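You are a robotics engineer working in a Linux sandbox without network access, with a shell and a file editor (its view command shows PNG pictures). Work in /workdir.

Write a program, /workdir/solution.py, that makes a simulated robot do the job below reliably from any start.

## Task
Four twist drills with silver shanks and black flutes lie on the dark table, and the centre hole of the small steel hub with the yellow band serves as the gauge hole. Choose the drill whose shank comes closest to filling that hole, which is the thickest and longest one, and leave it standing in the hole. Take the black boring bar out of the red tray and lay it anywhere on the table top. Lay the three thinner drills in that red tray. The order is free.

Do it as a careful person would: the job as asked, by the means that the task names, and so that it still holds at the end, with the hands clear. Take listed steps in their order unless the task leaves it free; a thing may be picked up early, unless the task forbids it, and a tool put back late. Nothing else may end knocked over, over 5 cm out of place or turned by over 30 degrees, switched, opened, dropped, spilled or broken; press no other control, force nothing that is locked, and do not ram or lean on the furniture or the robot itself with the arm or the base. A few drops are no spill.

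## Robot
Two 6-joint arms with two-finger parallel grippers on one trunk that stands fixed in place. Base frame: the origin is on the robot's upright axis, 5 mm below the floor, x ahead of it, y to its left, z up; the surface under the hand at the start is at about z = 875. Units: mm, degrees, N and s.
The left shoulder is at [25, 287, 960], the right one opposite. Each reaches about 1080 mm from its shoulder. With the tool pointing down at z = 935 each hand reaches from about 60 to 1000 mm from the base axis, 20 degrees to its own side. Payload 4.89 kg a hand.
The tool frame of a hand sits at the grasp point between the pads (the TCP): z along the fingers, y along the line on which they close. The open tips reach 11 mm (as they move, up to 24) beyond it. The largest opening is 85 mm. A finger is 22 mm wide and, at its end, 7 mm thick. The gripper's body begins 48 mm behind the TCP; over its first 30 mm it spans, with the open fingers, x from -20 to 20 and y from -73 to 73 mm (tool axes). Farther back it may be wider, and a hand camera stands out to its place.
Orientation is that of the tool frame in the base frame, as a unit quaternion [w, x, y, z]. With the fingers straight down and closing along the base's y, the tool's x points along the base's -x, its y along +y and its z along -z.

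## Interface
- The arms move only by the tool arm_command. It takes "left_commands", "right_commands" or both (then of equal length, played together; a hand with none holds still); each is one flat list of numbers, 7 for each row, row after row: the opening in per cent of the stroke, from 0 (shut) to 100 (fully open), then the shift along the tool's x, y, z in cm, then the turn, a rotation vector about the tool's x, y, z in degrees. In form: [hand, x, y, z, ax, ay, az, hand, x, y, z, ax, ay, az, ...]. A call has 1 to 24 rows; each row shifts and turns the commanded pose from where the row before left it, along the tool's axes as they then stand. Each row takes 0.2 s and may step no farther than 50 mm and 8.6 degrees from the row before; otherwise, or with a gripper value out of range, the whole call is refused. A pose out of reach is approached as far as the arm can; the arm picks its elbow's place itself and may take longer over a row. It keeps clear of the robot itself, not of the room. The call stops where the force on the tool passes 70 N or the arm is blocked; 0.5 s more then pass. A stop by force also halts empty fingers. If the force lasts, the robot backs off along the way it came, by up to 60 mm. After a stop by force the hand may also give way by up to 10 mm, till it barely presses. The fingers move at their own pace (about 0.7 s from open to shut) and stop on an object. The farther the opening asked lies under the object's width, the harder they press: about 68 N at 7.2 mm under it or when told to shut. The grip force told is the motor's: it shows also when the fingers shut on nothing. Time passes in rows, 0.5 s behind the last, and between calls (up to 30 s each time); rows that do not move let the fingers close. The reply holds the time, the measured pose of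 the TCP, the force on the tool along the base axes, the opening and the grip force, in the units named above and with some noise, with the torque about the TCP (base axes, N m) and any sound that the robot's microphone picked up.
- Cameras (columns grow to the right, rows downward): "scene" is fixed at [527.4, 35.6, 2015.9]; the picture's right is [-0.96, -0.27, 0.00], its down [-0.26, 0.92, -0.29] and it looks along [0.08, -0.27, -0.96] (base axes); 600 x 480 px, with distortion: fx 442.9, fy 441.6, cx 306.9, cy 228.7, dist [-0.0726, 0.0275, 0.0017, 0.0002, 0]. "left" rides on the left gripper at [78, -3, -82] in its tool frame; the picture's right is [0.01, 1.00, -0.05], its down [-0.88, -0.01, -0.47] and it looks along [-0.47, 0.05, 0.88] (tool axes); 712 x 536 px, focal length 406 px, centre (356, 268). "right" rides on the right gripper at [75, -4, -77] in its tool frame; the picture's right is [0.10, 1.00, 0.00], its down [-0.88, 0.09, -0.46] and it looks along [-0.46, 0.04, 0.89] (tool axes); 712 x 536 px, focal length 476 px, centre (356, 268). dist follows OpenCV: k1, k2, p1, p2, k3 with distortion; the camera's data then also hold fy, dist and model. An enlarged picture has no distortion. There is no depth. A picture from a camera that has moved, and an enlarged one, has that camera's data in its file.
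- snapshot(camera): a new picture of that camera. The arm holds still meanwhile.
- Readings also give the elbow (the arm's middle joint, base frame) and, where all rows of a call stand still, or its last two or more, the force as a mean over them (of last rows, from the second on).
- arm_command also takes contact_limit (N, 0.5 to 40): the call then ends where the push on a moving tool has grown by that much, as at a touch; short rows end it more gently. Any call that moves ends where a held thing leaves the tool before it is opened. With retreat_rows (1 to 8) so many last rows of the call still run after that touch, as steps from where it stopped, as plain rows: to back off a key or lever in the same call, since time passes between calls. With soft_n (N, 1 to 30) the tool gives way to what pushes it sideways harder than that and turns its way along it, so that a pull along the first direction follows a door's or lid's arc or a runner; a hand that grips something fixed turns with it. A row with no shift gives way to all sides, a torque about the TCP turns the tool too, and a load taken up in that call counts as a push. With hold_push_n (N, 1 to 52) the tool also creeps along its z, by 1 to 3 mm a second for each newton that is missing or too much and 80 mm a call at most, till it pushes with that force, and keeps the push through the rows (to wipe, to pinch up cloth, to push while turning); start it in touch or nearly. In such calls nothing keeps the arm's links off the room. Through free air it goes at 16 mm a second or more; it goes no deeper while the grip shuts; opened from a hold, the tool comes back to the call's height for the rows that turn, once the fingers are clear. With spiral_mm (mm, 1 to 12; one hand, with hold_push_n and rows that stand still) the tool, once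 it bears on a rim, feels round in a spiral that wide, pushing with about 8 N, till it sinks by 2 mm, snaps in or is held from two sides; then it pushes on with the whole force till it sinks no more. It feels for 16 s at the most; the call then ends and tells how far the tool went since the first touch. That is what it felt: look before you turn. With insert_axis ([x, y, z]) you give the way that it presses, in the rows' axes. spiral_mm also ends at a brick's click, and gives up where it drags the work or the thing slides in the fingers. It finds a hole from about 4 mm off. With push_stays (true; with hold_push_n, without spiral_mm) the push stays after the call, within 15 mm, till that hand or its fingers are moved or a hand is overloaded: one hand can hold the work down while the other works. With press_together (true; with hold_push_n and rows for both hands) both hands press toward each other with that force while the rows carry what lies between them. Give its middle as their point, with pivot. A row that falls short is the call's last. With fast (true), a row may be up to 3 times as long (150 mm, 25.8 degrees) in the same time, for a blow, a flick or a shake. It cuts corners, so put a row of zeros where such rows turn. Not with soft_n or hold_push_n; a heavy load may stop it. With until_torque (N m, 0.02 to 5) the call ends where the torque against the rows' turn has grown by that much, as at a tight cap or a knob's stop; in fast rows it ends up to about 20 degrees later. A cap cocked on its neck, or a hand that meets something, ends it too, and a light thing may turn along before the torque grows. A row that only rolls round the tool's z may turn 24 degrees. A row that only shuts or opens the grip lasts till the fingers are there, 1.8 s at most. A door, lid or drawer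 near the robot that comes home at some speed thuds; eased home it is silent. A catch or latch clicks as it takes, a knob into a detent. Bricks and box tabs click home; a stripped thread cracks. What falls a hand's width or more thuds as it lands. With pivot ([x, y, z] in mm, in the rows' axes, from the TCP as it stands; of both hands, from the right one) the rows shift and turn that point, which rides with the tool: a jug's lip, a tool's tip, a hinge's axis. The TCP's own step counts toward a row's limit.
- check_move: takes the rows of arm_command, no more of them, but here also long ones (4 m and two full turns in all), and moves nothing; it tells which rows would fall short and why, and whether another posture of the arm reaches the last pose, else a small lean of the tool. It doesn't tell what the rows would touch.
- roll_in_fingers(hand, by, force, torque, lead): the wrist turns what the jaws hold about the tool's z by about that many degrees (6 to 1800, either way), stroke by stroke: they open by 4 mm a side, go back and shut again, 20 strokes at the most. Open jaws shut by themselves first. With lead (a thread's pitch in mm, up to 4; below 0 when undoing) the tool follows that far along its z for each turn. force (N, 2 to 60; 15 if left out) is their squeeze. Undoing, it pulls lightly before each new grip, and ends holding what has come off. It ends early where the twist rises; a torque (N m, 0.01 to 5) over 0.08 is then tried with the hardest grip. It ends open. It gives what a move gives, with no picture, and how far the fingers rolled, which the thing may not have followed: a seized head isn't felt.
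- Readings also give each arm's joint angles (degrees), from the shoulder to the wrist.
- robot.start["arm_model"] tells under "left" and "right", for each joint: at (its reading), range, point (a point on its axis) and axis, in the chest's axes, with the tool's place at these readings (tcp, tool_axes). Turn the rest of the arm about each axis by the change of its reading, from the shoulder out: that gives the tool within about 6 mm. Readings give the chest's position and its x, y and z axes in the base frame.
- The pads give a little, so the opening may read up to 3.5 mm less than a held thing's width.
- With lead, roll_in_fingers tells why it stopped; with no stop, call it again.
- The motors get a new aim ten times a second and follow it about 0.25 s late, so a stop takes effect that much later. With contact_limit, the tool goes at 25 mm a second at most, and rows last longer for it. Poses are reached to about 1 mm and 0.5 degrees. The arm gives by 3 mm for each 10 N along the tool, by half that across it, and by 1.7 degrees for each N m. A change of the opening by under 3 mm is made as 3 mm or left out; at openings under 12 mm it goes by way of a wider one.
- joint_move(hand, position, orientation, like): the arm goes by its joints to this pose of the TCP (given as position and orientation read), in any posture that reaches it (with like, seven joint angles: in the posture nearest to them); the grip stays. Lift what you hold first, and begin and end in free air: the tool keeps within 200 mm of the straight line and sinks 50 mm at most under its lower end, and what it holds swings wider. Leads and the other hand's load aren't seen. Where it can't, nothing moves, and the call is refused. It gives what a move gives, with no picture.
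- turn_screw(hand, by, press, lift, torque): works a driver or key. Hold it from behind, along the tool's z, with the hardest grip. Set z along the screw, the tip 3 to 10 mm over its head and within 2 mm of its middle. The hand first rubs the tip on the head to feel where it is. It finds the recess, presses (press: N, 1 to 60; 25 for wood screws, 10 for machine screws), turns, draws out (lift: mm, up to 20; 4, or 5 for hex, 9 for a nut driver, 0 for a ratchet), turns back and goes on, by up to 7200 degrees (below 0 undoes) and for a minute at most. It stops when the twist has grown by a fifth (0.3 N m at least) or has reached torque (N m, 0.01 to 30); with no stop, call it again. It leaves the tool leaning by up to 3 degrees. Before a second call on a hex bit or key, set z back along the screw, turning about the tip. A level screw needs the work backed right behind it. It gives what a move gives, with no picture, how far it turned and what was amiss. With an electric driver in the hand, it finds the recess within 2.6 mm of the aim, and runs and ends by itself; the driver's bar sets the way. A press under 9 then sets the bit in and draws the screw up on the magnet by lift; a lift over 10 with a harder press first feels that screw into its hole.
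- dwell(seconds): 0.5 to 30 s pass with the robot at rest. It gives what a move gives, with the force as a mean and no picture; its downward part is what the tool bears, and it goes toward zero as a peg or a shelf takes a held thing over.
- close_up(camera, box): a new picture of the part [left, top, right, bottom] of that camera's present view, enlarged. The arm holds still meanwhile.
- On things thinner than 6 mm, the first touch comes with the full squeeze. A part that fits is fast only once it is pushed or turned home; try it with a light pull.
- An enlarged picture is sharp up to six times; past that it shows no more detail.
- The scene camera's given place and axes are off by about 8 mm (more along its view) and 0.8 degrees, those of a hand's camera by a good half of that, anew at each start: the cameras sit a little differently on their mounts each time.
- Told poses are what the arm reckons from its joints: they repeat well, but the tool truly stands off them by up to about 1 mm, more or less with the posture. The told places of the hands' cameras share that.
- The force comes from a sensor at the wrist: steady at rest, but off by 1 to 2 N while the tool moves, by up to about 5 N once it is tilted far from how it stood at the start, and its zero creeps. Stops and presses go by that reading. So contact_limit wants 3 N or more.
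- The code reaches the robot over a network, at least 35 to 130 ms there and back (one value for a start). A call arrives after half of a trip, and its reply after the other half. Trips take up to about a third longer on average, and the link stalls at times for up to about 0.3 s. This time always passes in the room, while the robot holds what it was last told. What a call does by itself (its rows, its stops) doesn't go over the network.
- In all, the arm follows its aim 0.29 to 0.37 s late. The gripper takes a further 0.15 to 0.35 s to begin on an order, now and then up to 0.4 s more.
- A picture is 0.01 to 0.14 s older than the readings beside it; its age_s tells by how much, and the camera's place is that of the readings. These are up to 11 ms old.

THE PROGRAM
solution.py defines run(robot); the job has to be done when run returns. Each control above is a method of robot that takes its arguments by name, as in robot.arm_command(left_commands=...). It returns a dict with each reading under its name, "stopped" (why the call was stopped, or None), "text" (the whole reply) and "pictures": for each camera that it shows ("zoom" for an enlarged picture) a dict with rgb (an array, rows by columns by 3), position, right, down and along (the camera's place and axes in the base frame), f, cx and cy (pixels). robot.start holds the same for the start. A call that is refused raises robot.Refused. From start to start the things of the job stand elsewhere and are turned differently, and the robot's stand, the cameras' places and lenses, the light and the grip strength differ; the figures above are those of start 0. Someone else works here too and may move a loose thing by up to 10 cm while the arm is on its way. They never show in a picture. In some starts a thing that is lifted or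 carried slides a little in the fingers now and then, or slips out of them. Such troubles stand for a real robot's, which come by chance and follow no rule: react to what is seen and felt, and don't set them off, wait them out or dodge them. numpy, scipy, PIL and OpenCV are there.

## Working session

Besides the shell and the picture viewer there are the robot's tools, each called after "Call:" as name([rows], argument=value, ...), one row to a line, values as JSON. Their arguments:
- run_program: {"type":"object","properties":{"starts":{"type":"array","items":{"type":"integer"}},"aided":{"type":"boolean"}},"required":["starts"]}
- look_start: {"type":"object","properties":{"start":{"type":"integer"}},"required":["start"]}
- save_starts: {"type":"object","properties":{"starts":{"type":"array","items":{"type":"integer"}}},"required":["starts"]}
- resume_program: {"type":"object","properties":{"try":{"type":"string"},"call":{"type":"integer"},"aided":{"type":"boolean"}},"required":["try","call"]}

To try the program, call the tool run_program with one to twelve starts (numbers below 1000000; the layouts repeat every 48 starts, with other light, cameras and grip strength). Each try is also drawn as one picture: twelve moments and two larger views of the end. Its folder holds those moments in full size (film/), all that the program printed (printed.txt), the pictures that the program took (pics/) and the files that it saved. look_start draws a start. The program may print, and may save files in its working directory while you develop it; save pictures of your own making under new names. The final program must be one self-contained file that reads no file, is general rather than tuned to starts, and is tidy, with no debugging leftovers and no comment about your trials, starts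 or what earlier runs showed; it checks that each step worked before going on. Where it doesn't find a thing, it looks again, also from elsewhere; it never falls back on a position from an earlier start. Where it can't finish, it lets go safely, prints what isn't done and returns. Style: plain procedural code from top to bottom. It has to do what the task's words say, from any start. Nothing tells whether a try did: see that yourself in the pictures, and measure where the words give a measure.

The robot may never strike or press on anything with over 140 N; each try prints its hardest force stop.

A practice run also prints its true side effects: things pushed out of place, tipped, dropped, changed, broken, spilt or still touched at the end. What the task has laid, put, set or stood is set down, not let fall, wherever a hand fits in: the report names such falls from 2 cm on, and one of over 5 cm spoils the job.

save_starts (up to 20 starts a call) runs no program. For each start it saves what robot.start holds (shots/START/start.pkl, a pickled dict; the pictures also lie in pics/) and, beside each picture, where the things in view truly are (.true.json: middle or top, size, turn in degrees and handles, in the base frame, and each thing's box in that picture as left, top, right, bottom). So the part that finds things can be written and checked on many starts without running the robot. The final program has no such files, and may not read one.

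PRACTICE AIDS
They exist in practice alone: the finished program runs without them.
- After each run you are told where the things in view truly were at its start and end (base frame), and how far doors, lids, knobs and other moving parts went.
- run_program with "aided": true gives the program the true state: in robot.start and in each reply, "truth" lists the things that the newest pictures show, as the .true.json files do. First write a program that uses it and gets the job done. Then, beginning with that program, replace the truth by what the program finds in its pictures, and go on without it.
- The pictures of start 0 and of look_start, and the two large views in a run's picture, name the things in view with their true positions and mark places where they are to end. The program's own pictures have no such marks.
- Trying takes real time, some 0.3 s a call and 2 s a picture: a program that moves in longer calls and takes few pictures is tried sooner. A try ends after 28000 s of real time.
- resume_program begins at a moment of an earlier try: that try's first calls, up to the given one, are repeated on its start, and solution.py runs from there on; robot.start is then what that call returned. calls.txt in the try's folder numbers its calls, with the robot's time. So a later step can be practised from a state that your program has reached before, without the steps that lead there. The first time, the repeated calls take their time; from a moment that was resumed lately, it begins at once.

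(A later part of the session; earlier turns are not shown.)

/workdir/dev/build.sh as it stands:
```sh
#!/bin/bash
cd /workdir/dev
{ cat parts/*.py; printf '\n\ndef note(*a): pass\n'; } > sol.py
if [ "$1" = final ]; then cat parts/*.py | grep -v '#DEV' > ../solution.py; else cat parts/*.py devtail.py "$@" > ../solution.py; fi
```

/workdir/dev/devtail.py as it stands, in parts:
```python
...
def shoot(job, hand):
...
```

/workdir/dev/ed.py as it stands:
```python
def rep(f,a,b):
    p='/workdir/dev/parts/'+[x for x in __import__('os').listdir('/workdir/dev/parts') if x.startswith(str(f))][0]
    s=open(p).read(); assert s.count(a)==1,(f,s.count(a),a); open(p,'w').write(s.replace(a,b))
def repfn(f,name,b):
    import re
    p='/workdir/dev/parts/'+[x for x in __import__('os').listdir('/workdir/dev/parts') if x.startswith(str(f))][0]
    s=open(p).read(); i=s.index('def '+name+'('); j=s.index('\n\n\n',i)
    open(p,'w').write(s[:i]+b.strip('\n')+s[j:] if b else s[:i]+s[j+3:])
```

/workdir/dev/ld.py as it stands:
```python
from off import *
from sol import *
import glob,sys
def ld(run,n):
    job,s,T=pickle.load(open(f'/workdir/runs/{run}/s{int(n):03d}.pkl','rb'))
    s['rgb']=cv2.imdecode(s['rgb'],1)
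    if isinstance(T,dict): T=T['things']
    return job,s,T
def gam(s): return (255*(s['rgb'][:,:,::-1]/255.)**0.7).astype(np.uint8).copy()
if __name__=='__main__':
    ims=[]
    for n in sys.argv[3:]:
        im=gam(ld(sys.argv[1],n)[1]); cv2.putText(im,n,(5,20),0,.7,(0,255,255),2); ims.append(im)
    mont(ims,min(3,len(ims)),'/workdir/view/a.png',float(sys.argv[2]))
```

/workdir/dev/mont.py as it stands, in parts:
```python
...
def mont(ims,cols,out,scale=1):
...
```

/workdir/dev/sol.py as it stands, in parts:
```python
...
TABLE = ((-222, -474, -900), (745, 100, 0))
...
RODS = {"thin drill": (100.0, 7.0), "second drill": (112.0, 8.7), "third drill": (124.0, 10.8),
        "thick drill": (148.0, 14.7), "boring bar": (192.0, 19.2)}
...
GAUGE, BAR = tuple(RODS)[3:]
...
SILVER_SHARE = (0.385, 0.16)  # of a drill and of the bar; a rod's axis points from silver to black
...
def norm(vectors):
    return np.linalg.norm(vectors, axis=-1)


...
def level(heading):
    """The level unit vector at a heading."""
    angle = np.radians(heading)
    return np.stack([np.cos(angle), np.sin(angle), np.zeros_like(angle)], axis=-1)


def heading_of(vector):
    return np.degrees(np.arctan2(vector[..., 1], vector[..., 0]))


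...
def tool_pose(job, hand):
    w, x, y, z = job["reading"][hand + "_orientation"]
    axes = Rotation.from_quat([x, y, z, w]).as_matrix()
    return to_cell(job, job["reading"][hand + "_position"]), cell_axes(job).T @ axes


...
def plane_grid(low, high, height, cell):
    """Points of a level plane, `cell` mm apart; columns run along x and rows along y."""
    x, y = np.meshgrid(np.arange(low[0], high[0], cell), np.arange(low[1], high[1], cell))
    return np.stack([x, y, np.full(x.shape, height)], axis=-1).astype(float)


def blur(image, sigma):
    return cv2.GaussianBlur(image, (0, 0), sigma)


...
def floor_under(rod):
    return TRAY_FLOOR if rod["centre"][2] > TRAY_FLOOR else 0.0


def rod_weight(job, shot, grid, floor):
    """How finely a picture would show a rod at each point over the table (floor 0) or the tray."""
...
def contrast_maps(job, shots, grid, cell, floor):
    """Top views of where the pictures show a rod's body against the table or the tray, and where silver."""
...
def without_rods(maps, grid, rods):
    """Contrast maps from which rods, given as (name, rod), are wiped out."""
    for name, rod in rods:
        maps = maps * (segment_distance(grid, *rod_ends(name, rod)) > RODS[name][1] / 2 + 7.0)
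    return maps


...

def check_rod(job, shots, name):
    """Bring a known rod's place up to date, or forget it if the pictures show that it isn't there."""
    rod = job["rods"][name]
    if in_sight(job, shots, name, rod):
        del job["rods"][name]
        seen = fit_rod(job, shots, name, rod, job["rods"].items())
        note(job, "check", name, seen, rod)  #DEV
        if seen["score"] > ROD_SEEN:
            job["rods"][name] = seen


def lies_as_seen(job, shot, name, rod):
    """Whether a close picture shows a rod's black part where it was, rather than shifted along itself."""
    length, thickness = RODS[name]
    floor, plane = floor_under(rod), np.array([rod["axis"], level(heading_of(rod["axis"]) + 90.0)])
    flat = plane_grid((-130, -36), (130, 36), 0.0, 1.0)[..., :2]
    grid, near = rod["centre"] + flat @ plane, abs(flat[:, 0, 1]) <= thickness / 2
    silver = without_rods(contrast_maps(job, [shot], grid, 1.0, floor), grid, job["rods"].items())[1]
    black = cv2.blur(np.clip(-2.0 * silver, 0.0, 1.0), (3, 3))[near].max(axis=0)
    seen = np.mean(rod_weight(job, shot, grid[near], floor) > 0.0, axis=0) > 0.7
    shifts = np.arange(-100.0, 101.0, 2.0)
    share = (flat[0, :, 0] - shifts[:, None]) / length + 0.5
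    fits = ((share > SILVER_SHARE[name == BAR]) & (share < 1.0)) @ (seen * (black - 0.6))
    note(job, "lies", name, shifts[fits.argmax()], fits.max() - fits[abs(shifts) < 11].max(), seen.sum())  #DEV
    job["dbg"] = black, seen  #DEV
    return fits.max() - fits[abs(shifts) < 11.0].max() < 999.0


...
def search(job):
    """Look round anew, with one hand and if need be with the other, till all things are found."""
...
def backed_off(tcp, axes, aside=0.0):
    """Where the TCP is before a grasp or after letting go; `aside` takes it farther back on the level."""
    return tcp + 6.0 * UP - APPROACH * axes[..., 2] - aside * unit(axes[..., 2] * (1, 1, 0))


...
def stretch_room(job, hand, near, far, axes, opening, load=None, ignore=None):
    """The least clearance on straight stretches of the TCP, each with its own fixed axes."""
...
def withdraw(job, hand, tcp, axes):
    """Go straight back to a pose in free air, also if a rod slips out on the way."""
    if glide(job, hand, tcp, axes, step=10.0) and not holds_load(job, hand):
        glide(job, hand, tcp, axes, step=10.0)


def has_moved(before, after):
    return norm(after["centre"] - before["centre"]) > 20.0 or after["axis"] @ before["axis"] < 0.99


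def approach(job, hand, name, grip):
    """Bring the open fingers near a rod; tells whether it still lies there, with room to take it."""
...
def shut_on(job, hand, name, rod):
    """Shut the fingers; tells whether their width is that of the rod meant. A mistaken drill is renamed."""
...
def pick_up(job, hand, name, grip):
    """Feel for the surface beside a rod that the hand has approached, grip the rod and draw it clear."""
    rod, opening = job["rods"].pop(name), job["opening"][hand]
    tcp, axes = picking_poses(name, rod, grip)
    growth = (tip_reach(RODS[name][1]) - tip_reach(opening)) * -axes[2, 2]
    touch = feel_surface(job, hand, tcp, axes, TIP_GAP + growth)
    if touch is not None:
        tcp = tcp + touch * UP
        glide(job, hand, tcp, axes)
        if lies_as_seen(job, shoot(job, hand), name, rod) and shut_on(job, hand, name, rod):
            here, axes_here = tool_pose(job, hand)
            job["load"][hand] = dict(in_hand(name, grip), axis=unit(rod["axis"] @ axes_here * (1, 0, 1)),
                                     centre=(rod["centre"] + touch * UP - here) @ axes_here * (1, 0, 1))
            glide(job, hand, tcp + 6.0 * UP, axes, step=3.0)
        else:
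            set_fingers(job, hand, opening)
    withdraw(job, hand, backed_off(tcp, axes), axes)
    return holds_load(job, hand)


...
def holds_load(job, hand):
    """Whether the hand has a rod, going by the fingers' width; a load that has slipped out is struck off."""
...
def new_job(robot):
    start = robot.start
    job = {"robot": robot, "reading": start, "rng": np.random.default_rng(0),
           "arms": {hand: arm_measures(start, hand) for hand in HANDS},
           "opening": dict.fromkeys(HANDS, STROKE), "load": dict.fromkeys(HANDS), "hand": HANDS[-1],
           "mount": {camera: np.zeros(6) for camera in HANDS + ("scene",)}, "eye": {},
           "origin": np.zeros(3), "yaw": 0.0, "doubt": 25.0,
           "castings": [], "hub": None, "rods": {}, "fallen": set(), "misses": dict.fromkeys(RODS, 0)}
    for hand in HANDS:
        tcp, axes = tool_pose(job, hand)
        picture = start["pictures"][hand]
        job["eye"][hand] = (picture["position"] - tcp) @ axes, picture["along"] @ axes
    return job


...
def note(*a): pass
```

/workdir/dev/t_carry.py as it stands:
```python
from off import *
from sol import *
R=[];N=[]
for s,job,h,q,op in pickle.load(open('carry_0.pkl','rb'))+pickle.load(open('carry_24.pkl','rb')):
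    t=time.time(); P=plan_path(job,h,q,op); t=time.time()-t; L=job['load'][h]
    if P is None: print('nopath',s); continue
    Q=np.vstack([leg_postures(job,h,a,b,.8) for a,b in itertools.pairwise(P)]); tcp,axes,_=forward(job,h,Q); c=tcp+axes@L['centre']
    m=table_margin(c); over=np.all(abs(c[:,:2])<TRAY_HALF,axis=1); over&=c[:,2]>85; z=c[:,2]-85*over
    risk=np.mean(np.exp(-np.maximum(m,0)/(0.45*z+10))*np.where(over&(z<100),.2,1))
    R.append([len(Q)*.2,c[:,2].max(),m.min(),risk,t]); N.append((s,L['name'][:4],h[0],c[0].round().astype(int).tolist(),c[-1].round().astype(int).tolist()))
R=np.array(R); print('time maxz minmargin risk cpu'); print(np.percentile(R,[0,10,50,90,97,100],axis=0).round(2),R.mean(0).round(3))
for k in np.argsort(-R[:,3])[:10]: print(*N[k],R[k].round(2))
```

```bash
cd /workdir/dev; grep -v ' F \[' ../runs/021_start114/log.txt | grep -E 'plan|check|lies|width|twis100|stock' | cut -c1-230 | head -60
```

```text
[25] 45.3 stock [array([ 384., -122.,    0.])] [-186. -207.    0.] {'bori': '[-83.    1.   94.6]h178s0.88', 'seco': '[-113.   -94.     4.4]h-90s0.92', 'thic': '[ 134.7 -122.5    7.4]h-132s0.90', 'thir': '[-184.9  -80.5    5.4]h-12
[25] 45.3 plan boring bar ('left', array([ 11.52, 180.  ,  15.  ,  12.  ]), True)
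[28] 72.1 shot left bori188[-80.  -0.  95.]y-2t0 twis124[-184.  -79.    6.]y-123t0 twis112[-113.  -94.    5.]y-91t0 twis100[-21. -38.   4.]y-75t0 twis148[ 133. -124.    8.]y-133t0 red 414[-0.  0. 95.]y0t0 leak70[-185. -206.   23.]
[28] 72.1 check boring bar [-78.   -0.2  94.6]h178s0.86 [-83.    1.   94.6]h178s0.88
[33] 79.7 lies boring bar 0.0 0.0 165
[34] 81.5 width boring bar 18.8
[43] 98.6 check boring bar [  31.  -410.     9.6]h180s0.86 [  30.  -410.     9.6]h180s0.00
[43] 98.6 plan thin drill ('left', array([ 38., 180.,  40.,   0.]), True)
[45] 103.3 check thin drill [-13.  -52.3   3.5]h-86s0.26 [-21.2 -35.8   3.5]h-76s0.81
[58] 125.5 check second drill [-113.   -94.     4.4]h-89s0.87 [-113.   -94.     4.4]h-90s0.92
[58] 125.5 check thick drill [ 134.  -123.2    7.4]h-132s0.90 [ 134.7 -122.5    7.4]h-132s0.90
[58] 125.5 check third drill [-183.9  -78.8    5.4]h-120s0.89 [-184.9  -80.5    5.4]h-120s0.73
[58] 125.5 check boring bar [  24.  -408.     9.6]h178s0.70 [  31.  -410.     9.6]h180s0.86
[58] 125.5 stock [array([ 387., -122.,    0.])] [-186.  -206.5    0. ] {'seco': '[-113.   -94.     4.4]h-89s0.87', 'thic': '[ 134.  -123.2    7.4]h-132s0.90', 'thir': '[-183.9  -78.8    5.4]h-120s0.89', 'bori': '[  24.  -408.     
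[58] 125.5 plan thin drill ('left', array([ 38., 180.,  40.,   0.]), True)
[60] 131.9 check thin drill [-12.7 -55.3   3.5]h-85s0.25 [-20.5 -36.6   3.5]h-76s0.77
[73] 155.4 check second drill [-113.   -93.     4.4]h-90s0.86 [-113.   -94.     4.4]h-89s0.87
[73] 155.4 check thick drill [ 134.7 -122.5    7.4]h-132s0.95 [ 134.  -123.2    7.4]h-132s0.90
[73] 155.4 check third drill [-183.9  -78.8    5.4]h-119s0.70 [-183.9  -78.8    5.4]h-120s0.89
[73] 155.4 check boring bar [  26.  -409.1    9.6]h178s0.70 [  24.  -408.     9.6]h178s0.70
[73] 155.4 stock [array([ 387., -122.,    0.])] [-185.5 -206.5    0. ] {'seco': '[-113.   -93.     4.4]h-90s0.86', 'thic': '[ 134.7 -122.5    7.4]h-132s0.95', 'thir': '[-183.9  -78.8    5.4]h-119s0.70', 'bori': '[  26.  -409.1    
[73] 155.4 plan thin drill ('left', array([ 38., 180.,  40.,   0.]), True)
[75] 162.1 check thin drill [-20.1 -32.8   3.5]h-78s0.27 [-21.  -37.2   3.5]h-75s0.69
[88] 185.1 check second drill [-113.   -93.     4.4]h-90s0.86 [-113.   -93.     4.4]h-90s0.86
[88] 185.1 check thick drill [ 134.7 -122.5    7.4]h-132s0.90 [ 134.7 -122.5    7.4]h-132s0.95
[88] 185.1 check third drill [-184.4  -79.6    5.4]h-120s0.66 [-183.9  -78.8    5.4]h-119s0.70
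[88] 185.1 check boring bar [  24.  -409.     9.6]h178s0.71 [  26.  -409.1    9.6]h178s0.70
[88] 185.1 stock [array([ 384., -122.,    0.])] [-186. -206.    0.] {'seco': '[-113.   -93.     4.4]h-90s0.86', 'thic': '[ 134.7 -122.5    7.4]h-132s0.90', 'thir': '[-184.4  -79.6    5.4]h-120s0.66', 'bori': '[  24.  -409.     9.6
[88] 185.1 plan second drill ('left', array([  4.48, 180.  ,  30.  ,   0.  ]), True)
[90] 191.4 check second drill [-113.   -91.     4.4]h-90s0.73 [-113.   -93.     4.4]h-90s0.86
[95] 199.0 lies second drill -4.0 0.0 229
[96] 200.8 width second drill 10.4
[106] 219.7 check second drill [-25.8   1.4  89.4]h-140s0.99 [-25.    2.   89.4]h-140s0.00
[106] 219.7 plan third drill ('left', array([  4.96, 180.  ,  30.  ,   0.  ]), True)
[108] 223.7 check third drill [-182.9  -77.     5.4]h-121s0.94 [-184.4  -79.6    5.4]h-120s0.66
[113] 231.3 lies third drill -4.0 0.0 203
[114] 233.2 width third drill 12.9
[123] 251.3 check third drill [50.6  1.2 90.4]h-141s1.03 [50.   2.  90.4]h-140s0.00
[123] 251.3 plan thin drill ('left', array([ 38., 180.,  40.,   0.]), True)
[125] 256.4 check thin drill [-19.3 -35.3   3.5]h-79s0.26 [-21.2 -35.8   3.5]h-76s0.64
[138] 277.4 check thick drill [ 134.7 -122.5    7.4]h-132s0.83 [ 134.7 -122.5    7.4]h-132s0.90
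[138] 277.4 check boring bar [  24.  -409.     9.6]h178s0.72 [  24.  -409.     9.6]h178s0.71
[138] 277.4 check second drill [-27.9   0.8  89.4]h-138s0.89 [-25.8   1.4  89.4]h-140s0.99
[138] 277.4 check third drill [49.1 -0.  90.4]h-139s1.06 [50.6  1.2 90.4]h-141s1.03
[138] 277.4 stock [array([ 387., -125.,    0.])] [-186.  -206.5    0. ] {'thic': '[ 134.7 -122.5    7.4]h-132s0.83', 'bori': '[  24.  -409.     9.6]h178s0.72', 'seco': '[-27.9   0.8  89.4]h-138s0.89', 'thir': '[49.1 -0.  90.4]h-13
[138] 277.4 plan thin drill ('left', array([ 38., 180.,  30.,   0.]), True)
[140] 283.9 check thin drill [-16.3 -37.4   3.5]h-83s0.30 [-21.4 -37.7   3.5]h-75s0.75
[153] 305.9 check thick drill [ 134.7 -122.5    7.4]h-132s0.88 [ 134.7 -122.5    7.4]h-132s0.83
[153] 305.9 check boring bar [  26.  -409.1    9.6]h178s0.73 [  24.  -409.     9.6]h178s0.72
[153] 305.9 check second drill [-27.9   0.8  89.4]h-137s0.87 [-27.9   0.8  89.4]h-138s0.89
[153] 305.9 check third drill [49.1 -0.  90.4]h-139s1.07 [49.1 -0.  90.4]h-139s1.06
[153] 305.9 stock [array([ 387., -122.,    0.])] [-185.5 -206.5    0. ] {'thic': '[ 134.7 -122.5    7.4]h-132s0.88', 'bori': '[  26.  -409.1    9.6]h178s0.73', 'seco': '[-27.9   0.8  89.4]h-137s0.87', 'thir': '[49.1 -0.  90.4]h-13
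[153] 305.9 plan thin drill ('right', array([ 38.,   0., -40.,   0.]), True)
[161] 326.5 lies thin drill 70.0 0.2316804 24
[162] 328.4 width thin drill 8.4
[169] 349.6 shot right twis100[-75.  16. 144.]y-140t0 INHAND[-0.7 -0.4  0.3] h8.0
[174] 358.7 shot right twis100[-76.  16.  89.]y-140t0
[174] 358.7 check thin drill [-75.   16.   88.5]h-139s0.99 [-75.   16.   88.5]h-140s0.00
[174] 358.7 plan thick drill ('right', array([  2.,   0., -50.,   0.]), True)
[176] 363.4 check thick drill [ 134.  -123.2    7.4]h-132s1.02 [ 134.7 -122.5    7.4]h-132s0.88
```

```bash
cd /workdir/dev; cat > t21.py <<'E'
from ld import *
import sol
cases=[('021_start127',75),('021_start108',58),('021_start127',33),('021_start142',104),('021_start101',113),('021_start114',45)]
ims=[]
for run,n in cases:
    job,s,T=ld(run,n); im=gam(s); cv2.putText(im,f'{run} {n}',(5,20),0,.7,(0,255,255),2); ims.append(im)
mont(ims,3,'/workdir/view/a.png',.7)
E
python3 t21.py; sed -n '/^\[68\]/,/^\[79\]/p' ../runs/021_start127/log.txt | cut -c1-200
```

```text
[68] 142.0 shot left
[68] 142.0 standing 0.0 0
[68] 142.0 check second drill [-46.  -87.    4.4]h-5s0.93 [-46.  -87.    4.4]h-6s0.94
[68] 142.0 check third drill [-121.  -319.2    5.4]h-80s1.00 [-121.  -319.2    5.4]h-79s0.82
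[68] 142.0 check thick drill [  90.9 -414.1    7.4]h-165s0.93 [  90.2 -415.3    7.4]h-165s0.63
[68] 142.0 check boring bar [ 218.3 -126.4    9.6]h-149s0.61 [ 219.5 -124.5    9.6]h-150s0.85
[68] 142.0 seek ('thin drill',) 0.0 [[0.84]
 [0.34]]
[68] 142.0 stock [array([ 288., -362.,    0.])] [ -57.5 -411.     0. ] {'seco': '[-46.  -87.    4.4]h-5s0.93', 'thir': '[-121.  -319.2    5.4]h-80s1.00', 'thic': '[  90.9 -414.1    7.4]h-165s0.93', 'b
[68] 142.0 plan thin drill ('left', array([-20., 180., -15.,   0.]), True)
[69] 150.2     left 18  [  84.31 -208.12   85.59] F [-0.7, 0.2, 1.2] w 26.1  
[70] 150.2 shot left
[70] 150.2 check thin drill [  52.9 -222.6    3.5]h-153s0.82 [  53.3 -223.5    3.5]h-153s0.84
[71] 152.4     left 6 {'contact_limit': 8.0} [  76.4  -210.8    57.59] F [-0.3, 0.0, 1.4] w 26.1  
[72] 154.3     left 6 {'contact_limit': 8.0} [  71.07 -213.01   29.89] F [-0.4, 0.2, 1.3] w 26.1  
[73] 156.6     left 12 {'contact_limit': 5.0} [  71.02 -213.23   26.19] F [-0.5, 0.4, 1.6] w 26.1 stopped in row 9 (left hand): the force on the tool changed by as much as was asked; the commanded pos
[73] 156.6 touch 0.15
[74] 157.5     left 1  [  71.02 -213.23   26.99] F [-0.6, 0.1, 1.0] w 26.1  
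[75] 157.5 shot left twis100[  37. -147.    3.]y-154t120
[75] 157.5 lies thin drill 84.0 34.66855 163
[76] 159.2     left 2  [  71.1  -213.29   27.09] F [-1.0, 0.0, 1.3] w 0.0  
[76] 159.2 width thin drill 0.0
[77] 160.8     left 2  [  71.1  -213.29   27.09] F [-0.6, -0.1, 1.2] w 26.1  
[78] 162.9     left 7  [  83.06 -207.6    87.09] F [-0.4, 0.6, 0.7] w 26.1  
[79] 165.8     left 11  [-107.82 -353.6   244.19] F [-0.1, 0.1, 1.4] w 26.1  
```

View /workdir/view/a.png

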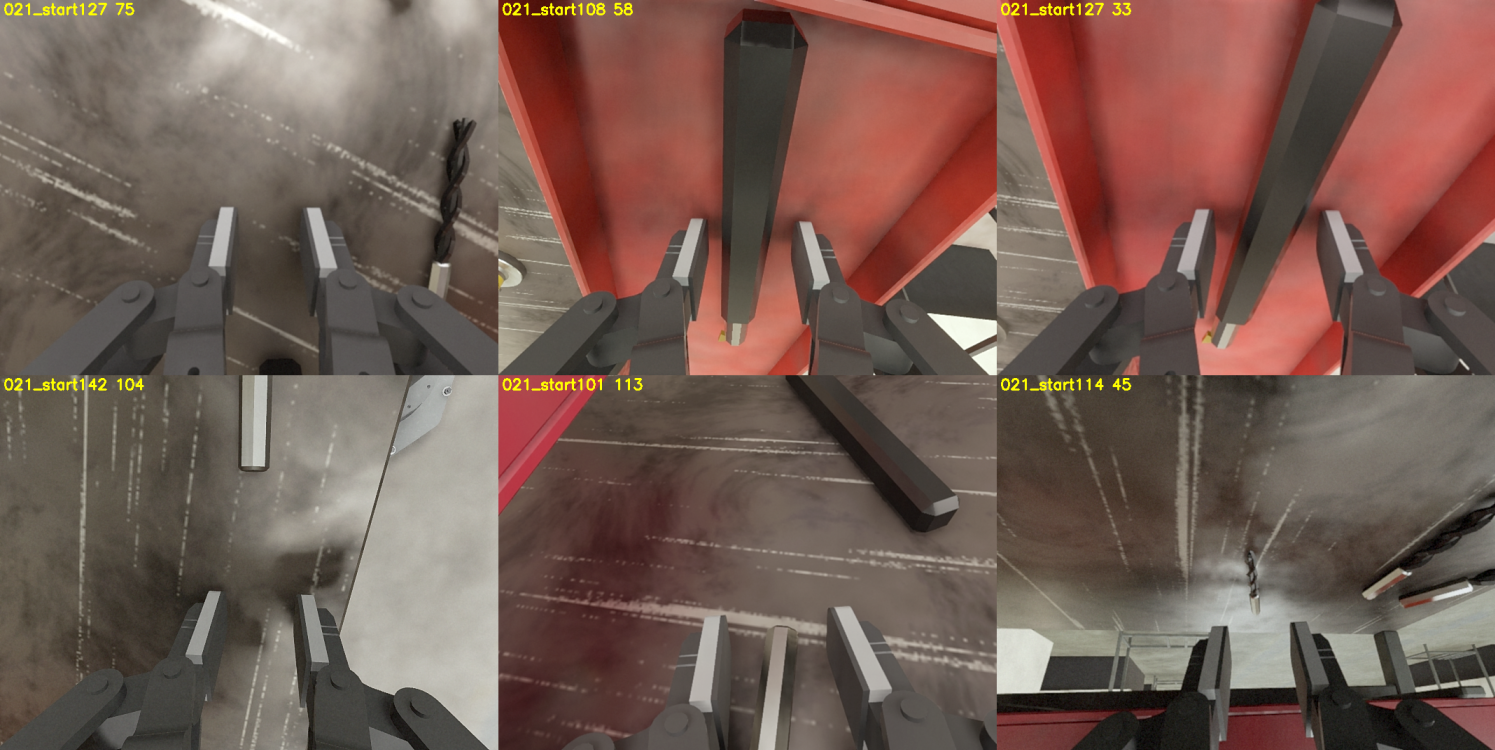

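```bash
cd /workdir/dev; cat > e7.py <<'E'
from ed import *
repfn(55,'lies_as_seen','''def lies_as_seen(job, shot, name, rod):
    """Whether a close picture shows a rod's body where it was, rather than shifted along itself."""
    length, thickness = RODS[name]
    floor, plane = floor_under(rod), np.array([rod["axis"], level(heading_of(rod["axis"]) + 90.0)])
    flat = plane_grid((-130, -36), (130, 36), 0.0, 1.0)[..., :2]
    grid, near = rod["centre"] + flat @ plane, abs(flat[:, 0, 1]) <= thickness / 2
    body = without_rods(contrast_maps(job, [shot], grid, 1.0, floor), grid, job["rods"].items())[0]
    body = cv2.blur(body, (3, 3))[near].max(axis=0)
    seen = np.mean(rod_weight(job, shot, grid[near], floor) > 0.0, axis=0) > 0.7
    shifts = np.arange(-100.0, 101.0, 2.0)
    share = (flat[0, :, 0] - shifts[:, None]) / length + 0.5
    fits = ((share > (0.0 if floor else SILVER_SHARE[name == BAR])) & (share < 1.0)) @ (seen * (body - 0.6))
    note(job, "lies", name, shifts[fits.argmax()], fits.max() - fits[abs(shifts) < 11].max(), seen.sum())  #DEV
    job["dbg"] = body, seen  #DEV
    return fits.max() - fits[abs(shifts) < 11.0].max() < 999.0
''')
E
python3 e7.py; ./build.sh; cat > t22.py <<'E'
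from ld import *
import sol,re,os
out=[]
sol.note=lambda job,*a: out.append(a)
rows=[]
for f in sorted(glob.glob('/workdir/runs/021*/log.txt')):
    run=f.split('/')[-2]; rod=None
    for l in open(f):
        m=re.search(r'check (\w+ \w+) \[([^\]]*)\]h(-?\d+)',l)
        if m: rod={'centre':np.fromstring(m[2],sep=' '),'axis':level(float(m[3]))}
        m=re.search(r'plan .*array\(\[([^\]]*)\]',l)
        if m: grip=np.fromstring(m[1],sep=',')
        m=re.search(r'^\[(\d+)\] [\d.]+ lies (\w+ \w+)',l)
        if m:
            job,s,T=ld(run,m[1]); r=[]
            for d in (0,-75,-50,50,75):
                sol.lies_as_seen(job,s,m[2],dict(rod,centre=rod['centre']+d*rod['axis'])); r.append(int(round(out[-1][3])))
            print(run[9:],m[1],m[2][:4],grip[:3].astype(int).tolist(),r)
E
python3 t22.py | paste - - 
```

```text
100 33 bori [11, 180, 15] [0, 9, 9, 8, 11]	100 51 thin [24, 0, -15] [0, 45, 28, 30, 23]
100 83 seco [-22, 0, 30] [0, 36, 24, 29, 51]	100 102 thir [-24, 180, 15] [0, 44, 26, 15, 24]
100 120 thic [2, 0, -50] [0, 21, 3, 15, 20]	101 33 bori [11, 180, 15] [0, 9, 9, 1, 7]
101 50 thin [-20, 0, 15] [0, 34, 22, 21, 21]	101 68 seco [-46, 180, -50] [0, 32, 19, 38, 42]
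101 88 thir [-24, 0, -15] [3, 16, 0, 14, 14]	101 113 thir [-52, 0, -60] [0, 0, 0, 0, 0]
101 132 thic [2, 0, -50] [0, 15, 0, 15, 18]	108 33 bori [11, 180, 15] [0, 9, 9, 3, 10]
108 58 bori [11, 180, 15] [0, 9, 9, 2, 10]	108 75 thin [38, 0, -15] [0, 0, 0, 0, 0]
108 99 thin [38, 0, -60] [0, 0, 0, 0, 0]	108 119 seco [-46, 0, 15] [0, 21, 10, 24, 36]
108 143 seco [-46, 0, 15] [0, 17, 7, 24, 33]	108 161 thir [-24, 0, 15] [0, 35, 21, 31, 52]
108 308 thic [2, 0, -40] [0, 19, 8, 15, 19]	108 345 thic [2, 0, -30] [0, 33, 20, 15, 24]
114 33 bori [11, 180, 15] [0, 9, 9, 3, 12]	114 95 seco [4, 180, 30] [0, 42, 19, 19, 23]
114 113 thir [4, 180, 30] [0, 48, 26, 15, 24]	114 161 thin [38, 0, -40] [6, 0, 0, 33, 31]
114 181 thic [2, 0, -50] [0, 23, 12, 15, 18]	123 32 bori [11, 0, -15] [0, 9, 5, 10, 10]
123 50 thin [4, 0, -60] [0, 44, 28, 14, 20]	123 74 thin [-20, 180, -50] [0, 31, 23, 37, 54]
123 99 thin [-20, 180, -30] [0, 38, 20, 37, 38]	123 127 seco [-22, 0, 30] [0, 16, 16, 23, 36]
123 145 thir [-24, 180, -30] [0, 24, 9, 28, 38]	123 169 thir [-24, 0, 30] [0, 31, 24, 30, 41]
123 187 thin [-20, 180, -30] [0, 32, 22, 31, 48]	123 205 thic [2, 0, 0] [0, 18, 17, 17, 26]
123 222 thic [2, 0, -30] [0, 24, 7, 15, 25]	127 33 bori [11, 180, 15] [0, 9, 9, 5, 10]
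127 51 thin [-20, 180, -15] [0, 41, 23, 25, 22]	127 75 thin [-20, 180, -15] [34, 30, 31, 14, 0]
127 98 thin [-20, 180, 30] [0, 53, 32, 19, 23]	127 136 seco [-46, 0, 15] [0, 41, 23, 33, 56]
127 154 thir [-24, 0, 15] [0, 22, 9, 29, 48]	127 173 thic [2, 0, -40] [0, 34, 18, 15, 21]
142 33 bori [11, 180, 15] [0, 9, 9, 0, 6]	142 70 thin [4, 0, 40] [0, 33, 22, 12, 16]
142 87 seco [-22, 180, 30] [0, 40, 23, 11, 17]	142 104 thir [-52, 180, -15] [10, 30, 34, 0, 0]
142 127 thir [-52, 180, -15] [0, 24, 8, 15, 20]	142 151 thir [-52, 180, -30] [0, 21, 16, 15, 23]
142 170 thic [2, 0, -50] [0, 30, 12, 15, 23]	187 34 bori [11, 0, 15] [0, 9, 6, 10, 10]
187 53 thin [38, 0, -50] [0, 0, 0, 0, 0]	187 73 seco [44, 0, -40] [0, 0, 0, 0, 0]
187 90 thir [-24, 180, -15] [0, 28, 12, 22, 32]	187 108 thic [2, 180, -15] [0, 0, 0, 0, 0]
187 126 thic [2, 0, -30] [0, 17, 6, 17, 25]	187 150 thic [2, 0, -30] [0, 35, 22, 13, 23]
```

```bash
cd /workdir/dev; cat > e8.py <<'E'
from ed import *
rep(55,'.max() < 999.0\n','''.max() < 5.0


def false_alarm(job, name, rod):
    """Note that a close picture misses a rod; tells whether one did so before, and the rod was found there after all."""
    before, job["missed"][name] = job["missed"].get(name), rod
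    return before is not None and not has_moved(before, rod)
''')
rep(55,'''    job["dbg"] = body, seen  #DEV
''','')
rep(55,'def check_rod(job','''def has_moved(before, after):
    return norm(after["centre"] - before["centre"]) > 20.0 or after["axis"] @ before["axis"] < 0.99


def check_rod(job''')
rep(70,'''def has_moved(before, after):
    return norm(after["centre"] - before["centre"]) > 20.0 or after["axis"] @ before["axis"] < 0.99


''','''def lifted_to(job, hand, end):
    """Where to lift a rod just taken: to `end` or, if there is room, to a point farther in from the table's edge."""
    load, (tcp, axes) = job["load"][hand], tool_pose(job, hand)
    centre, (low, high) = end + axes @ load["centre"], np.array(TABLE)
    for margin in (100.0, 70.0):
        far = end + (np.clip(centre, low + margin, high - margin) - centre) * (1, 1, 0)
        if stretch_room(job, hand, tcp[None], far[None], axes[None], RODS[load["name"]][1], load)[0] > 6.0:
            return far
    return end


''')
rep(70,'''    check_rod(job, shots, name)
    if name not in job["rods"] or has_moved''','''    check_rod(job, shots, name)
    if name not in job["rods"] and false_alarm(job, name, rod):
        job["rods"][name] = rod
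    if name not in job["rods"] or has_moved''')
rep(70,'''        if lies_as_seen(job, shoot(job, hand), name, rod) and shut_on(job, hand, name, rod):
''','''        still_there = lies_as_seen(job, shoot(job, hand), name, rod) or false_alarm(job, name, rod)
        if still_there and shut_on(job, hand, name, rod):
''')
rep(70,'''    withdraw(job, hand, backed_off(tcp, axes), axes)
    return holds_load(job, hand)
''','''    end = backed_off(tcp, axes)
    withdraw(job, hand, lifted_to(job, hand, end) if holds_load(job, hand) else end, axes)
    return holds_load(job, hand)
''')
rep(70,'"fallen": set(), "misses": dict.fromkeys(RODS, 0)}','"fallen": set(), "missed": {},\n           "failures": dict.fromkeys(RODS, 0)}')
E
python3 e8.py; grep -n 'misses\|failures' parts/*.py devtail.py x*.py t_seq.py t_carry.py
```

```text
parts/55_look.py:58:    """Note that a close picture misses a rod; tells whether one did so before, and the rod was found there after all."""
parts/60_grasp.py:191:    costs = costs + job["rng"].uniform(0.0, 0.6 * job["misses"][name], len(costs))
parts/60_grasp.py:194:    total, plan, failures = np.inf, None, collections.Counter()
parts/60_grasp.py:197:        if cost + 0.8 < total and failures[hand, grip[1], grip[2]] < 2 and (name != GAUGE or stands_up(grip)):
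parts/60_grasp.py:202:                failures[hand, grip[1], grip[2]] += 1
parts/60_grasp.py:238:            costs = gain + tightness(room) + (tilt / 45.0) ** 2 + job["rng"].uniform(0.0, job["misses"][name])
parts/70_handle.py:229:            if (not is_done(job, name) or name in job["fallen"] - {GAUGE}) and job["misses"][name] < 8]
parts/70_handle.py:241:        name = min(waiting_rods(job), key=lambda name: (name == GAUGE, job["misses"][name] // 3))
parts/70_handle.py:243:            job["misses"][name] += 3
parts/70_handle.py:246:            job["misses"][name] += not went_well
parts/70_handle.py:260:           "failures": dict.fromkeys(RODS, 0)}
devtail.py:45:    print('t', round(job['reading']['t']), 'real', round(time.time() - DEVLOG['t0']), list(job['misses'].values()))
t_seq.py:18:    job=mkjob(s,False); setthings(job,fulltruth(s)); job['misses']={n:0 for n in RODS}
```

```bash
cd /workdir/dev; sed -i 's/"failures": dict/"misses": dict/; s/"missed"/"unseen"/g' parts/70_handle.py parts/55_look.py; ./build.sh; python3 -c "import sol"; grep -n 'unseen' parts/*.py
```

```text
parts/55_look.py:59:    before, job["unseen"][name] = job["unseen"].get(name), rod
parts/70_handle.py:259:           "castings": [], "hub": None, "rods": {}, "fallen": set(), "unseen": {},
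```

Call:
run_program(starts=[108,114,132,84,156,162,180,228], aided=true)

```text
start 108: the program ran to its end; ended at 463 s after 241 calls; force stops 0; side effects: none; picture: runs/022_start108/film.png
truly, at the start (base frame, mm): boring bar middle [740.0, 141.0, 969.0], turned -50.0 degrees; bay 7 table top [770.0, -296.0, 874.0], turned -138.0 degrees; twist drill middle [586.0, 131.0, 880.0], turned 32.0 degrees; red tool tray top [794.0, 82.0, 959.0], turned -48.0 degrees; twist drill middle [663.0, 113.0, 879.0], turned 77.0 degrees; twist drill middle [732.0, 69.0, 878.0], turned -141.0 degrees; twist drill middle [786.0, -50.0, 882.0], turned 134.0 degrees; hub bore top [698.0, -173.0, 884.0], turned 57.0 degrees; job card middle [787.0, 210.0, 1424.0], turned -48.0 degrees; leak master hub middle [698.0, -173.0, 897.0], turned 34.0 degrees; red tool tray middle [794.0, 82.0, 969.0], turned -48.0 degrees
truly, at the end (base frame, mm): boring bar middle [446.0, -143.0, 884.0], turned -48.0 degrees; bay 7 table top [770.0, -296.0, 874.0], turned -138.0 degrees; twist drill middle [859.0, 10.0, 965.0], turned -9.0 degrees; red tool tray top [794.0, 82.0, 959.0], turned -48.0 degrees; twist drill middle [809.0, 65.0, 964.0], turned -9.0 degrees; twist drill middle [761.0, 121.0, 963.0], turned 172.0 degrees; twist drill middle [699.0, -172.0, 958.0], turned 147.0 degrees; hub bore top [698.0, -173.0, 884.0], turned 57.0 degrees
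The left arm was stopped in row 5 (left hand): the held thing left the tool.
The thin drill has slipped out of the fingers.
The left arm was stopped in row 9 (left hand): the held thing left the tool.
The second drill has slipped out of the fingers.
The second drill has slipped out of the fingers.
The job is done.
t 463 real 721 [1, 2, 0, 1, 0]

start 114: the program ran to its end; ended at 316 s after 151 calls; force stops 0; side effects: none; picture: runs/022_start114/film.png
truly, at the start (base frame, mm): boring bar middle [722.0, 173.0, 967.0], turned -51.0 degrees; bay 7 table top [742.0, -264.0, 872.0], turned -139.0 degrees; twist drill middle [594.0, 201.0, 878.0], turned -172.0 degrees; red tool tray top [774.0, 113.0, 957.0], turned -49.0 degrees; twist drill middle [629.0, 137.0, 877.0], turned -140.0 degrees; twist drill middle [732.0, 104.0, 876.0], turned -124.0 degrees; twist drill middle [767.0, -69.0, 880.0], turned 178.0 degrees; hub bore top [497.0, 119.0, 882.0], turned 166.0 degrees; job card middle [770.0, 241.0, 1422.0], turned -49.0 degrees; leak master hub middle [497.0, 119.0, 895.0], turned 143.0 degrees; red tool tray middle [774.0, 113.0, 967.0], turned -49.0 degrees
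truly, at the end (base frame, mm): boring bar middle [482.0, -178.0, 882.0], turned -49.0 degrees; bay 7 table top [742.0, -264.0, 872.0], turned -139.0 degrees; twist drill middle [687.0, 174.0, 963.0], turned 130.0 degrees; red tool tray top [774.0, 113.0, 957.0], turned -49.0 degrees; twist drill middle [755.0, 161.0, 962.0], turned 150.0 degrees; twist drill middle [781.0, 87.0, 961.0], turned 131.0 degrees; twist drill middle [496.0, 119.0, 956.0], turned 167.0 degrees; hub bore top [497.0, 119.0, 882.0], turned 166.0 degrees
The job is done.
t 316 real 515 [1, 0, 0, 0, 0]

start 132: the program ran to its end; ended at 323 s after 159 calls; force stops 0; side effects: none; picture: runs/022_start132/film.png
truly, at the start (base frame, mm): boring bar middle [720.0, 192.0, 964.0], turned -45.0 degrees; bay 7 table top [789.0, -241.0, 870.0], turned -133.0 degrees; twist drill middle [577.0, 168.0, 875.0], turned -143.0 degrees; red tool tray top [778.0, 137.0, 955.0], turned -43.0 degrees; twist drill middle [660.0, 126.0, 874.0], turned -157.0 degrees; twist drill middle [698.0, 97.0, 874.0], turned -146.0 degrees; twist drill middle [715.0, -26.0, 877.0], turned 130.0 degrees; hub bore top [486.0, -131.0, 880.0], turned 146.0 degrees; leak master hub middle [486.0, -131.0, 892.0], turned 123.0 degrees; job card middle [760.0, 265.0, 1420.0], turned -43.0 degrees; carrier casting middle [855.0, -198.0, 892.0], turned 20.0 degrees; red tool tray middle [778.0, 137.0, 965.0], turned -43.0 degrees
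truly, at the end (base frame, mm): boring bar middle [644.0, -192.0, 880.0], turned -73.0 degrees; bay 7 table top [789.0, -241.0, 870.0], turned -133.0 degrees; twist drill middle [719.0, 190.0, 960.0], turned 177.0 degrees; red tool tray top [778.0, 137.0, 955.0], turned -43.0 degrees; twist drill middle [797.0, 121.0, 959.0], turned 176.0 degrees; twist drill middle [760.0, 156.0, 959.0], turned 177.0 degrees; twist drill middle [488.0, -131.0, 954.0], turned -39.0 degrees; hub bore top [486.0, -131.0, 880.0], turned 146.0 degrees
The thick drill has slipped out of the fingers.
The job is done.
t 323 real 530 [0, 0, 0, 1, 0]

start 84: the program ran to its end; ended at 357 s after 177 calls; force stops 0; side effects: none; picture: runs/022_start84/film.png
truly, at the start (base frame, mm): boring bar middle [720.0, 192.0, 964.0], turned -45.0 degrees; bay 7 table top [789.0, -241.0, 870.0], turned -133.0 degrees; twist drill middle [577.0, 168.0, 875.0], turned -143.0 degrees; red tool tray top [778.0, 137.0, 955.0], turned -43.0 degrees; twist drill middle [660.0, 126.0, 874.0], turned -157.0 degrees; twist drill middle [698.0, 97.0, 874.0], turned -146.0 degrees; twist drill middle [715.0, -26.0, 877.0], turned 130.0 degrees; hub bore top [486.0, -131.0, 880.0], turned 146.0 degrees; leak master hub middle [486.0, -131.0, 892.0], turned 123.0 degrees; job card middle [760.0, 265.0, 1420.0], turned -43.0 degrees; red tool tray middle [778.0, 137.0, 965.0], turned -43.0 degrees
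truly, at the end (base frame, mm): boring bar middle [643.0, -192.0, 880.0], turned -73.0 degrees; bay 7 table top [789.0, -241.0, 870.0], turned -133.0 degrees; twist drill middle [723.0, 188.0, 960.0], turned 177.0 degrees; red tool tray top [778.0, 137.0, 955.0], turned -43.0 degrees; twist drill middle [816.0, 103.0, 959.0], turned 177.0 degrees; twist drill middle [758.0, 155.0, 959.0], turned 177.0 degrees; twist drill middle [485.0, -131.0, 954.0], turned -49.0 degrees; hub bore top [486.0, -131.0, 880.0], turned 146.0 degrees
The right arm was stopped in row 7 (right hand): the held thing left the tool.
The second drill has slipped out of the fingers.
The job is done.
t 357 real 580 [0, 2, 0, 0, 0]

start 156: the program ran to its end; ended at 504 s after 252 calls; force stops 0; side effects: none; picture: runs/022_start156/film.png
truly, at the start (base frame, mm): boring bar middle [740.0, 141.0, 969.0], turned -50.0 degrees; bay 7 table top [770.0, -296.0, 874.0], turned -138.0 degrees; twist drill middle [586.0, 131.0, 880.0], turned 32.0 degrees; red tool tray top [794.0, 82.0, 959.0], turned -48.0 degrees; twist drill middle [663.0, 113.0, 879.0], turned 77.0 degrees; twist drill middle [732.0, 69.0, 878.0], turned -141.0 degrees; twist drill middle [786.0, -50.0, 882.0], turned 134.0 degrees; hub bore top [698.0, -173.0, 884.0], turned 57.0 degrees; leak master hub middle [698.0, -173.0, 897.0], turned 34.0 degrees; red tool tray middle [794.0, 82.0, 969.0], turned -48.0 degrees; job card middle [787.0, 210.0, 1424.0], turned -48.0 degrees
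truly, at the end (base frame, mm): boring bar middle [446.0, -144.0, 884.0], turned -48.0 degrees; bay 7 table top [770.0, -296.0, 874.0], turned -138.0 degrees; twist drill middle [708.0, 178.0, 965.0], turned -8.0 degrees; red tool tray top [795.0, 83.0, 959.0], turned -47.0 degrees; twist drill middle [812.0, 59.0, 964.0], turned 92.0 degrees; twist drill middle [752.0, 112.0, 963.0], turned 131.0 degrees; twist drill middle [697.0, -172.0, 958.0], turned 14.0 degrees; hub bore top [698.0, -173.0, 884.0], turned 57.0 degrees
The left arm was stopped in row 13 (left hand): the held thing left the tool.
The third drill has slipped out of the fingers.
The right arm was stopped in row 17 (right hand): the held thing left the tool.
The thick drill has slipped out of the fingers.
The thick drill has slipped out of the fingers.
The job is done.
t 504 real 810 [0, 1, 1, 3, 0]

start 162: the program ran to its end; ended at 500 s after 247 calls; force stops 0; side effects: none; picture: runs/022_start162/film.png
truly, at the start (base frame, mm): boring bar middle [722.0, 173.0, 967.0], turned -51.0 degrees; bay 7 table top [742.0, -264.0, 872.0], turned -139.0 degrees; twist drill middle [594.0, 201.0, 878.0], turned -172.0 degrees; red tool tray top [774.0, 113.0, 957.0], turned -49.0 degrees; twist drill middle [629.0, 137.0, 877.0], turned -140.0 degrees; twist drill middle [732.0, 104.0, 876.0], turned -124.0 degrees; twist drill middle [767.0, -69.0, 880.0], turned 178.0 degrees; hub bore top [497.0, 119.0, 882.0], turned 166.0 degrees; leak master hub middle [497.0, 119.0, 895.0], turned 143.0 degrees; red tool tray middle [774.0, 113.0, 967.0], turned -49.0 degrees; job card middle [770.0, 241.0, 1422.0], turned -49.0 degrees
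truly, at the end (base frame, mm): boring bar middle [482.0, -175.0, 882.0], turned -49.0 degrees; bay 7 table top [742.0, -264.0, 872.0], turned -139.0 degrees; twist drill middle [809.0, 74.0, 963.0], turned -89.0 degrees; red tool tray top [774.0, 113.0, 957.0], turned -49.0 degrees; twist drill middle [746.0, 127.0, 962.0], turned 131.0 degrees; twist drill middle [694.0, 209.0, 961.0], turned 170.0 degrees; twist drill middle [496.0, 121.0, 956.0], turned -68.0 degrees; hub bore top [497.0, 120.0, 882.0], turned 166.0 degrees
The thin drill has slipped out of the fingers.
The left arm was stopped in row 17 (left hand): the held thing left the tool.
The thin drill has slipped out of the fingers.
The second drill has slipped out of the fingers.
The left arm was stopped in row 7 (left hand): the held thing left the tool.
The thick drill has slipped out of the fingers.
The job is done.
t 500 real 809 [3, 1, 0, 1, 0]

start 180: the program ran to its end; ended at 324 s after 158 calls; force stops 0; side effects: none; picture: runs/022_start180/film.png
truly, at the start (base frame, mm): boring bar middle [720.0, 192.0, 964.0], turned -45.0 degrees; bay 7 table top [789.0, -241.0, 870.0], turned -133.0 degrees; twist drill middle [577.0, 168.0, 875.0], turned -143.0 degrees; red tool tray top [778.0, 137.0, 955.0], turned -43.0 degrees; twist drill middle [660.0, 126.0, 874.0], turned -157.0 degrees; twist drill middle [698.0, 97.0, 874.0], turned -146.0 degrees; twist drill middle [715.0, -26.0, 877.0], turned 130.0 degrees; hub bore top [486.0, -131.0, 880.0], turned 146.0 degrees; leak master hub middle [486.0, -131.0, 892.0], turned 123.0 degrees; job card middle [760.0, 265.0, 1420.0], turned -43.0 degrees; red tool tray middle [778.0, 137.0, 965.0], turned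 -43.0 degrees; carrier casting middle [855.0, -198.0, 892.0], turned 20.0 degrees
truly, at the end (base frame, mm): boring bar middle [645.0, -192.0, 880.0], turned -73.0 degrees; bay 7 table top [789.0, -241.0, 870.0], turned -133.0 degrees; twist drill middle [719.0, 190.0, 960.0], turned 177.0 degrees; red tool tray top [778.0, 137.0, 955.0], turned -43.0 degrees; twist drill middle [782.0, 104.0, 959.0], turned -24.0 degrees; twist drill middle [761.0, 156.0, 959.0], turned 177.0 degrees; twist drill middle [486.0, -129.0, 954.0], turned -42.0 degrees; hub bore top [486.0, -131.0, 880.0], turned 146.0 degrees
The left arm was stopped in row 9 (left hand): the held thing left the tool.
The second drill has slipped out of the fingers.
The job is done.
t 324 real 541 [0, 1, 0, 0, 0]

start 228: the program ran to its end; ended at 316 s after 160 calls; force stops 0; side effects: none; picture: runs/022_start228/film.png
truly, at the start (base frame, mm): boring bar middle [720.0, 192.0, 964.0], turned -45.0 degrees; bay 7 table top [789.0, -241.0, 870.0], turned -133.0 degrees; twist drill middle [577.0, 168.0, 875.0], turned -143.0 degrees; red tool tray top [778.0, 137.0, 955.0], turned -43.0 degrees; twist drill middle [660.0, 126.0, 874.0], turned -157.0 degrees; twist drill middle [698.0, 97.0, 874.0], turned -146.0 degrees; twist drill middle [715.0, -26.0, 877.0], turned 130.0 degrees; hub bore top [486.0, -131.0, 880.0], turned 146.0 degrees; leak master hub middle [486.0, -131.0, 892.0], turned 123.0 degrees; red tool tray middle [778.0, 137.0, 965.0], turned -43.0 degrees; carrier casting middle [855.0, -198.0, 892.0], turned 20.0 degrees; job card middle [760.0, 265.0, 1420.0], turned -43.0 degrees
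truly, at the end (base frame, mm): boring bar middle [643.0, -190.0, 880.0], turned -73.0 degrees; bay 7 table top [789.0, -241.0, 870.0], turned -133.0 degrees; twist drill middle [722.0, 190.0, 960.0], turned 177.0 degrees; red tool tray top [778.0, 137.0, 955.0], turned -43.0 degrees; twist drill middle [781.0, 101.0, 959.0], turned 156.0 degrees; twist drill middle [760.0, 155.0, 959.0], turned 177.0 degrees; twist drill middle [486.0, -132.0, 954.0], turned -51.0 degrees; hub bore top [486.0, -131.0, 880.0], turned 146.0 degrees
The left arm was stopped in row 6 (left hand): the held thing left the tool.
The second drill has slipped out of the fingers.
The job is done.
t 316 real 528 [0, 1, 0, 0, 0]
```

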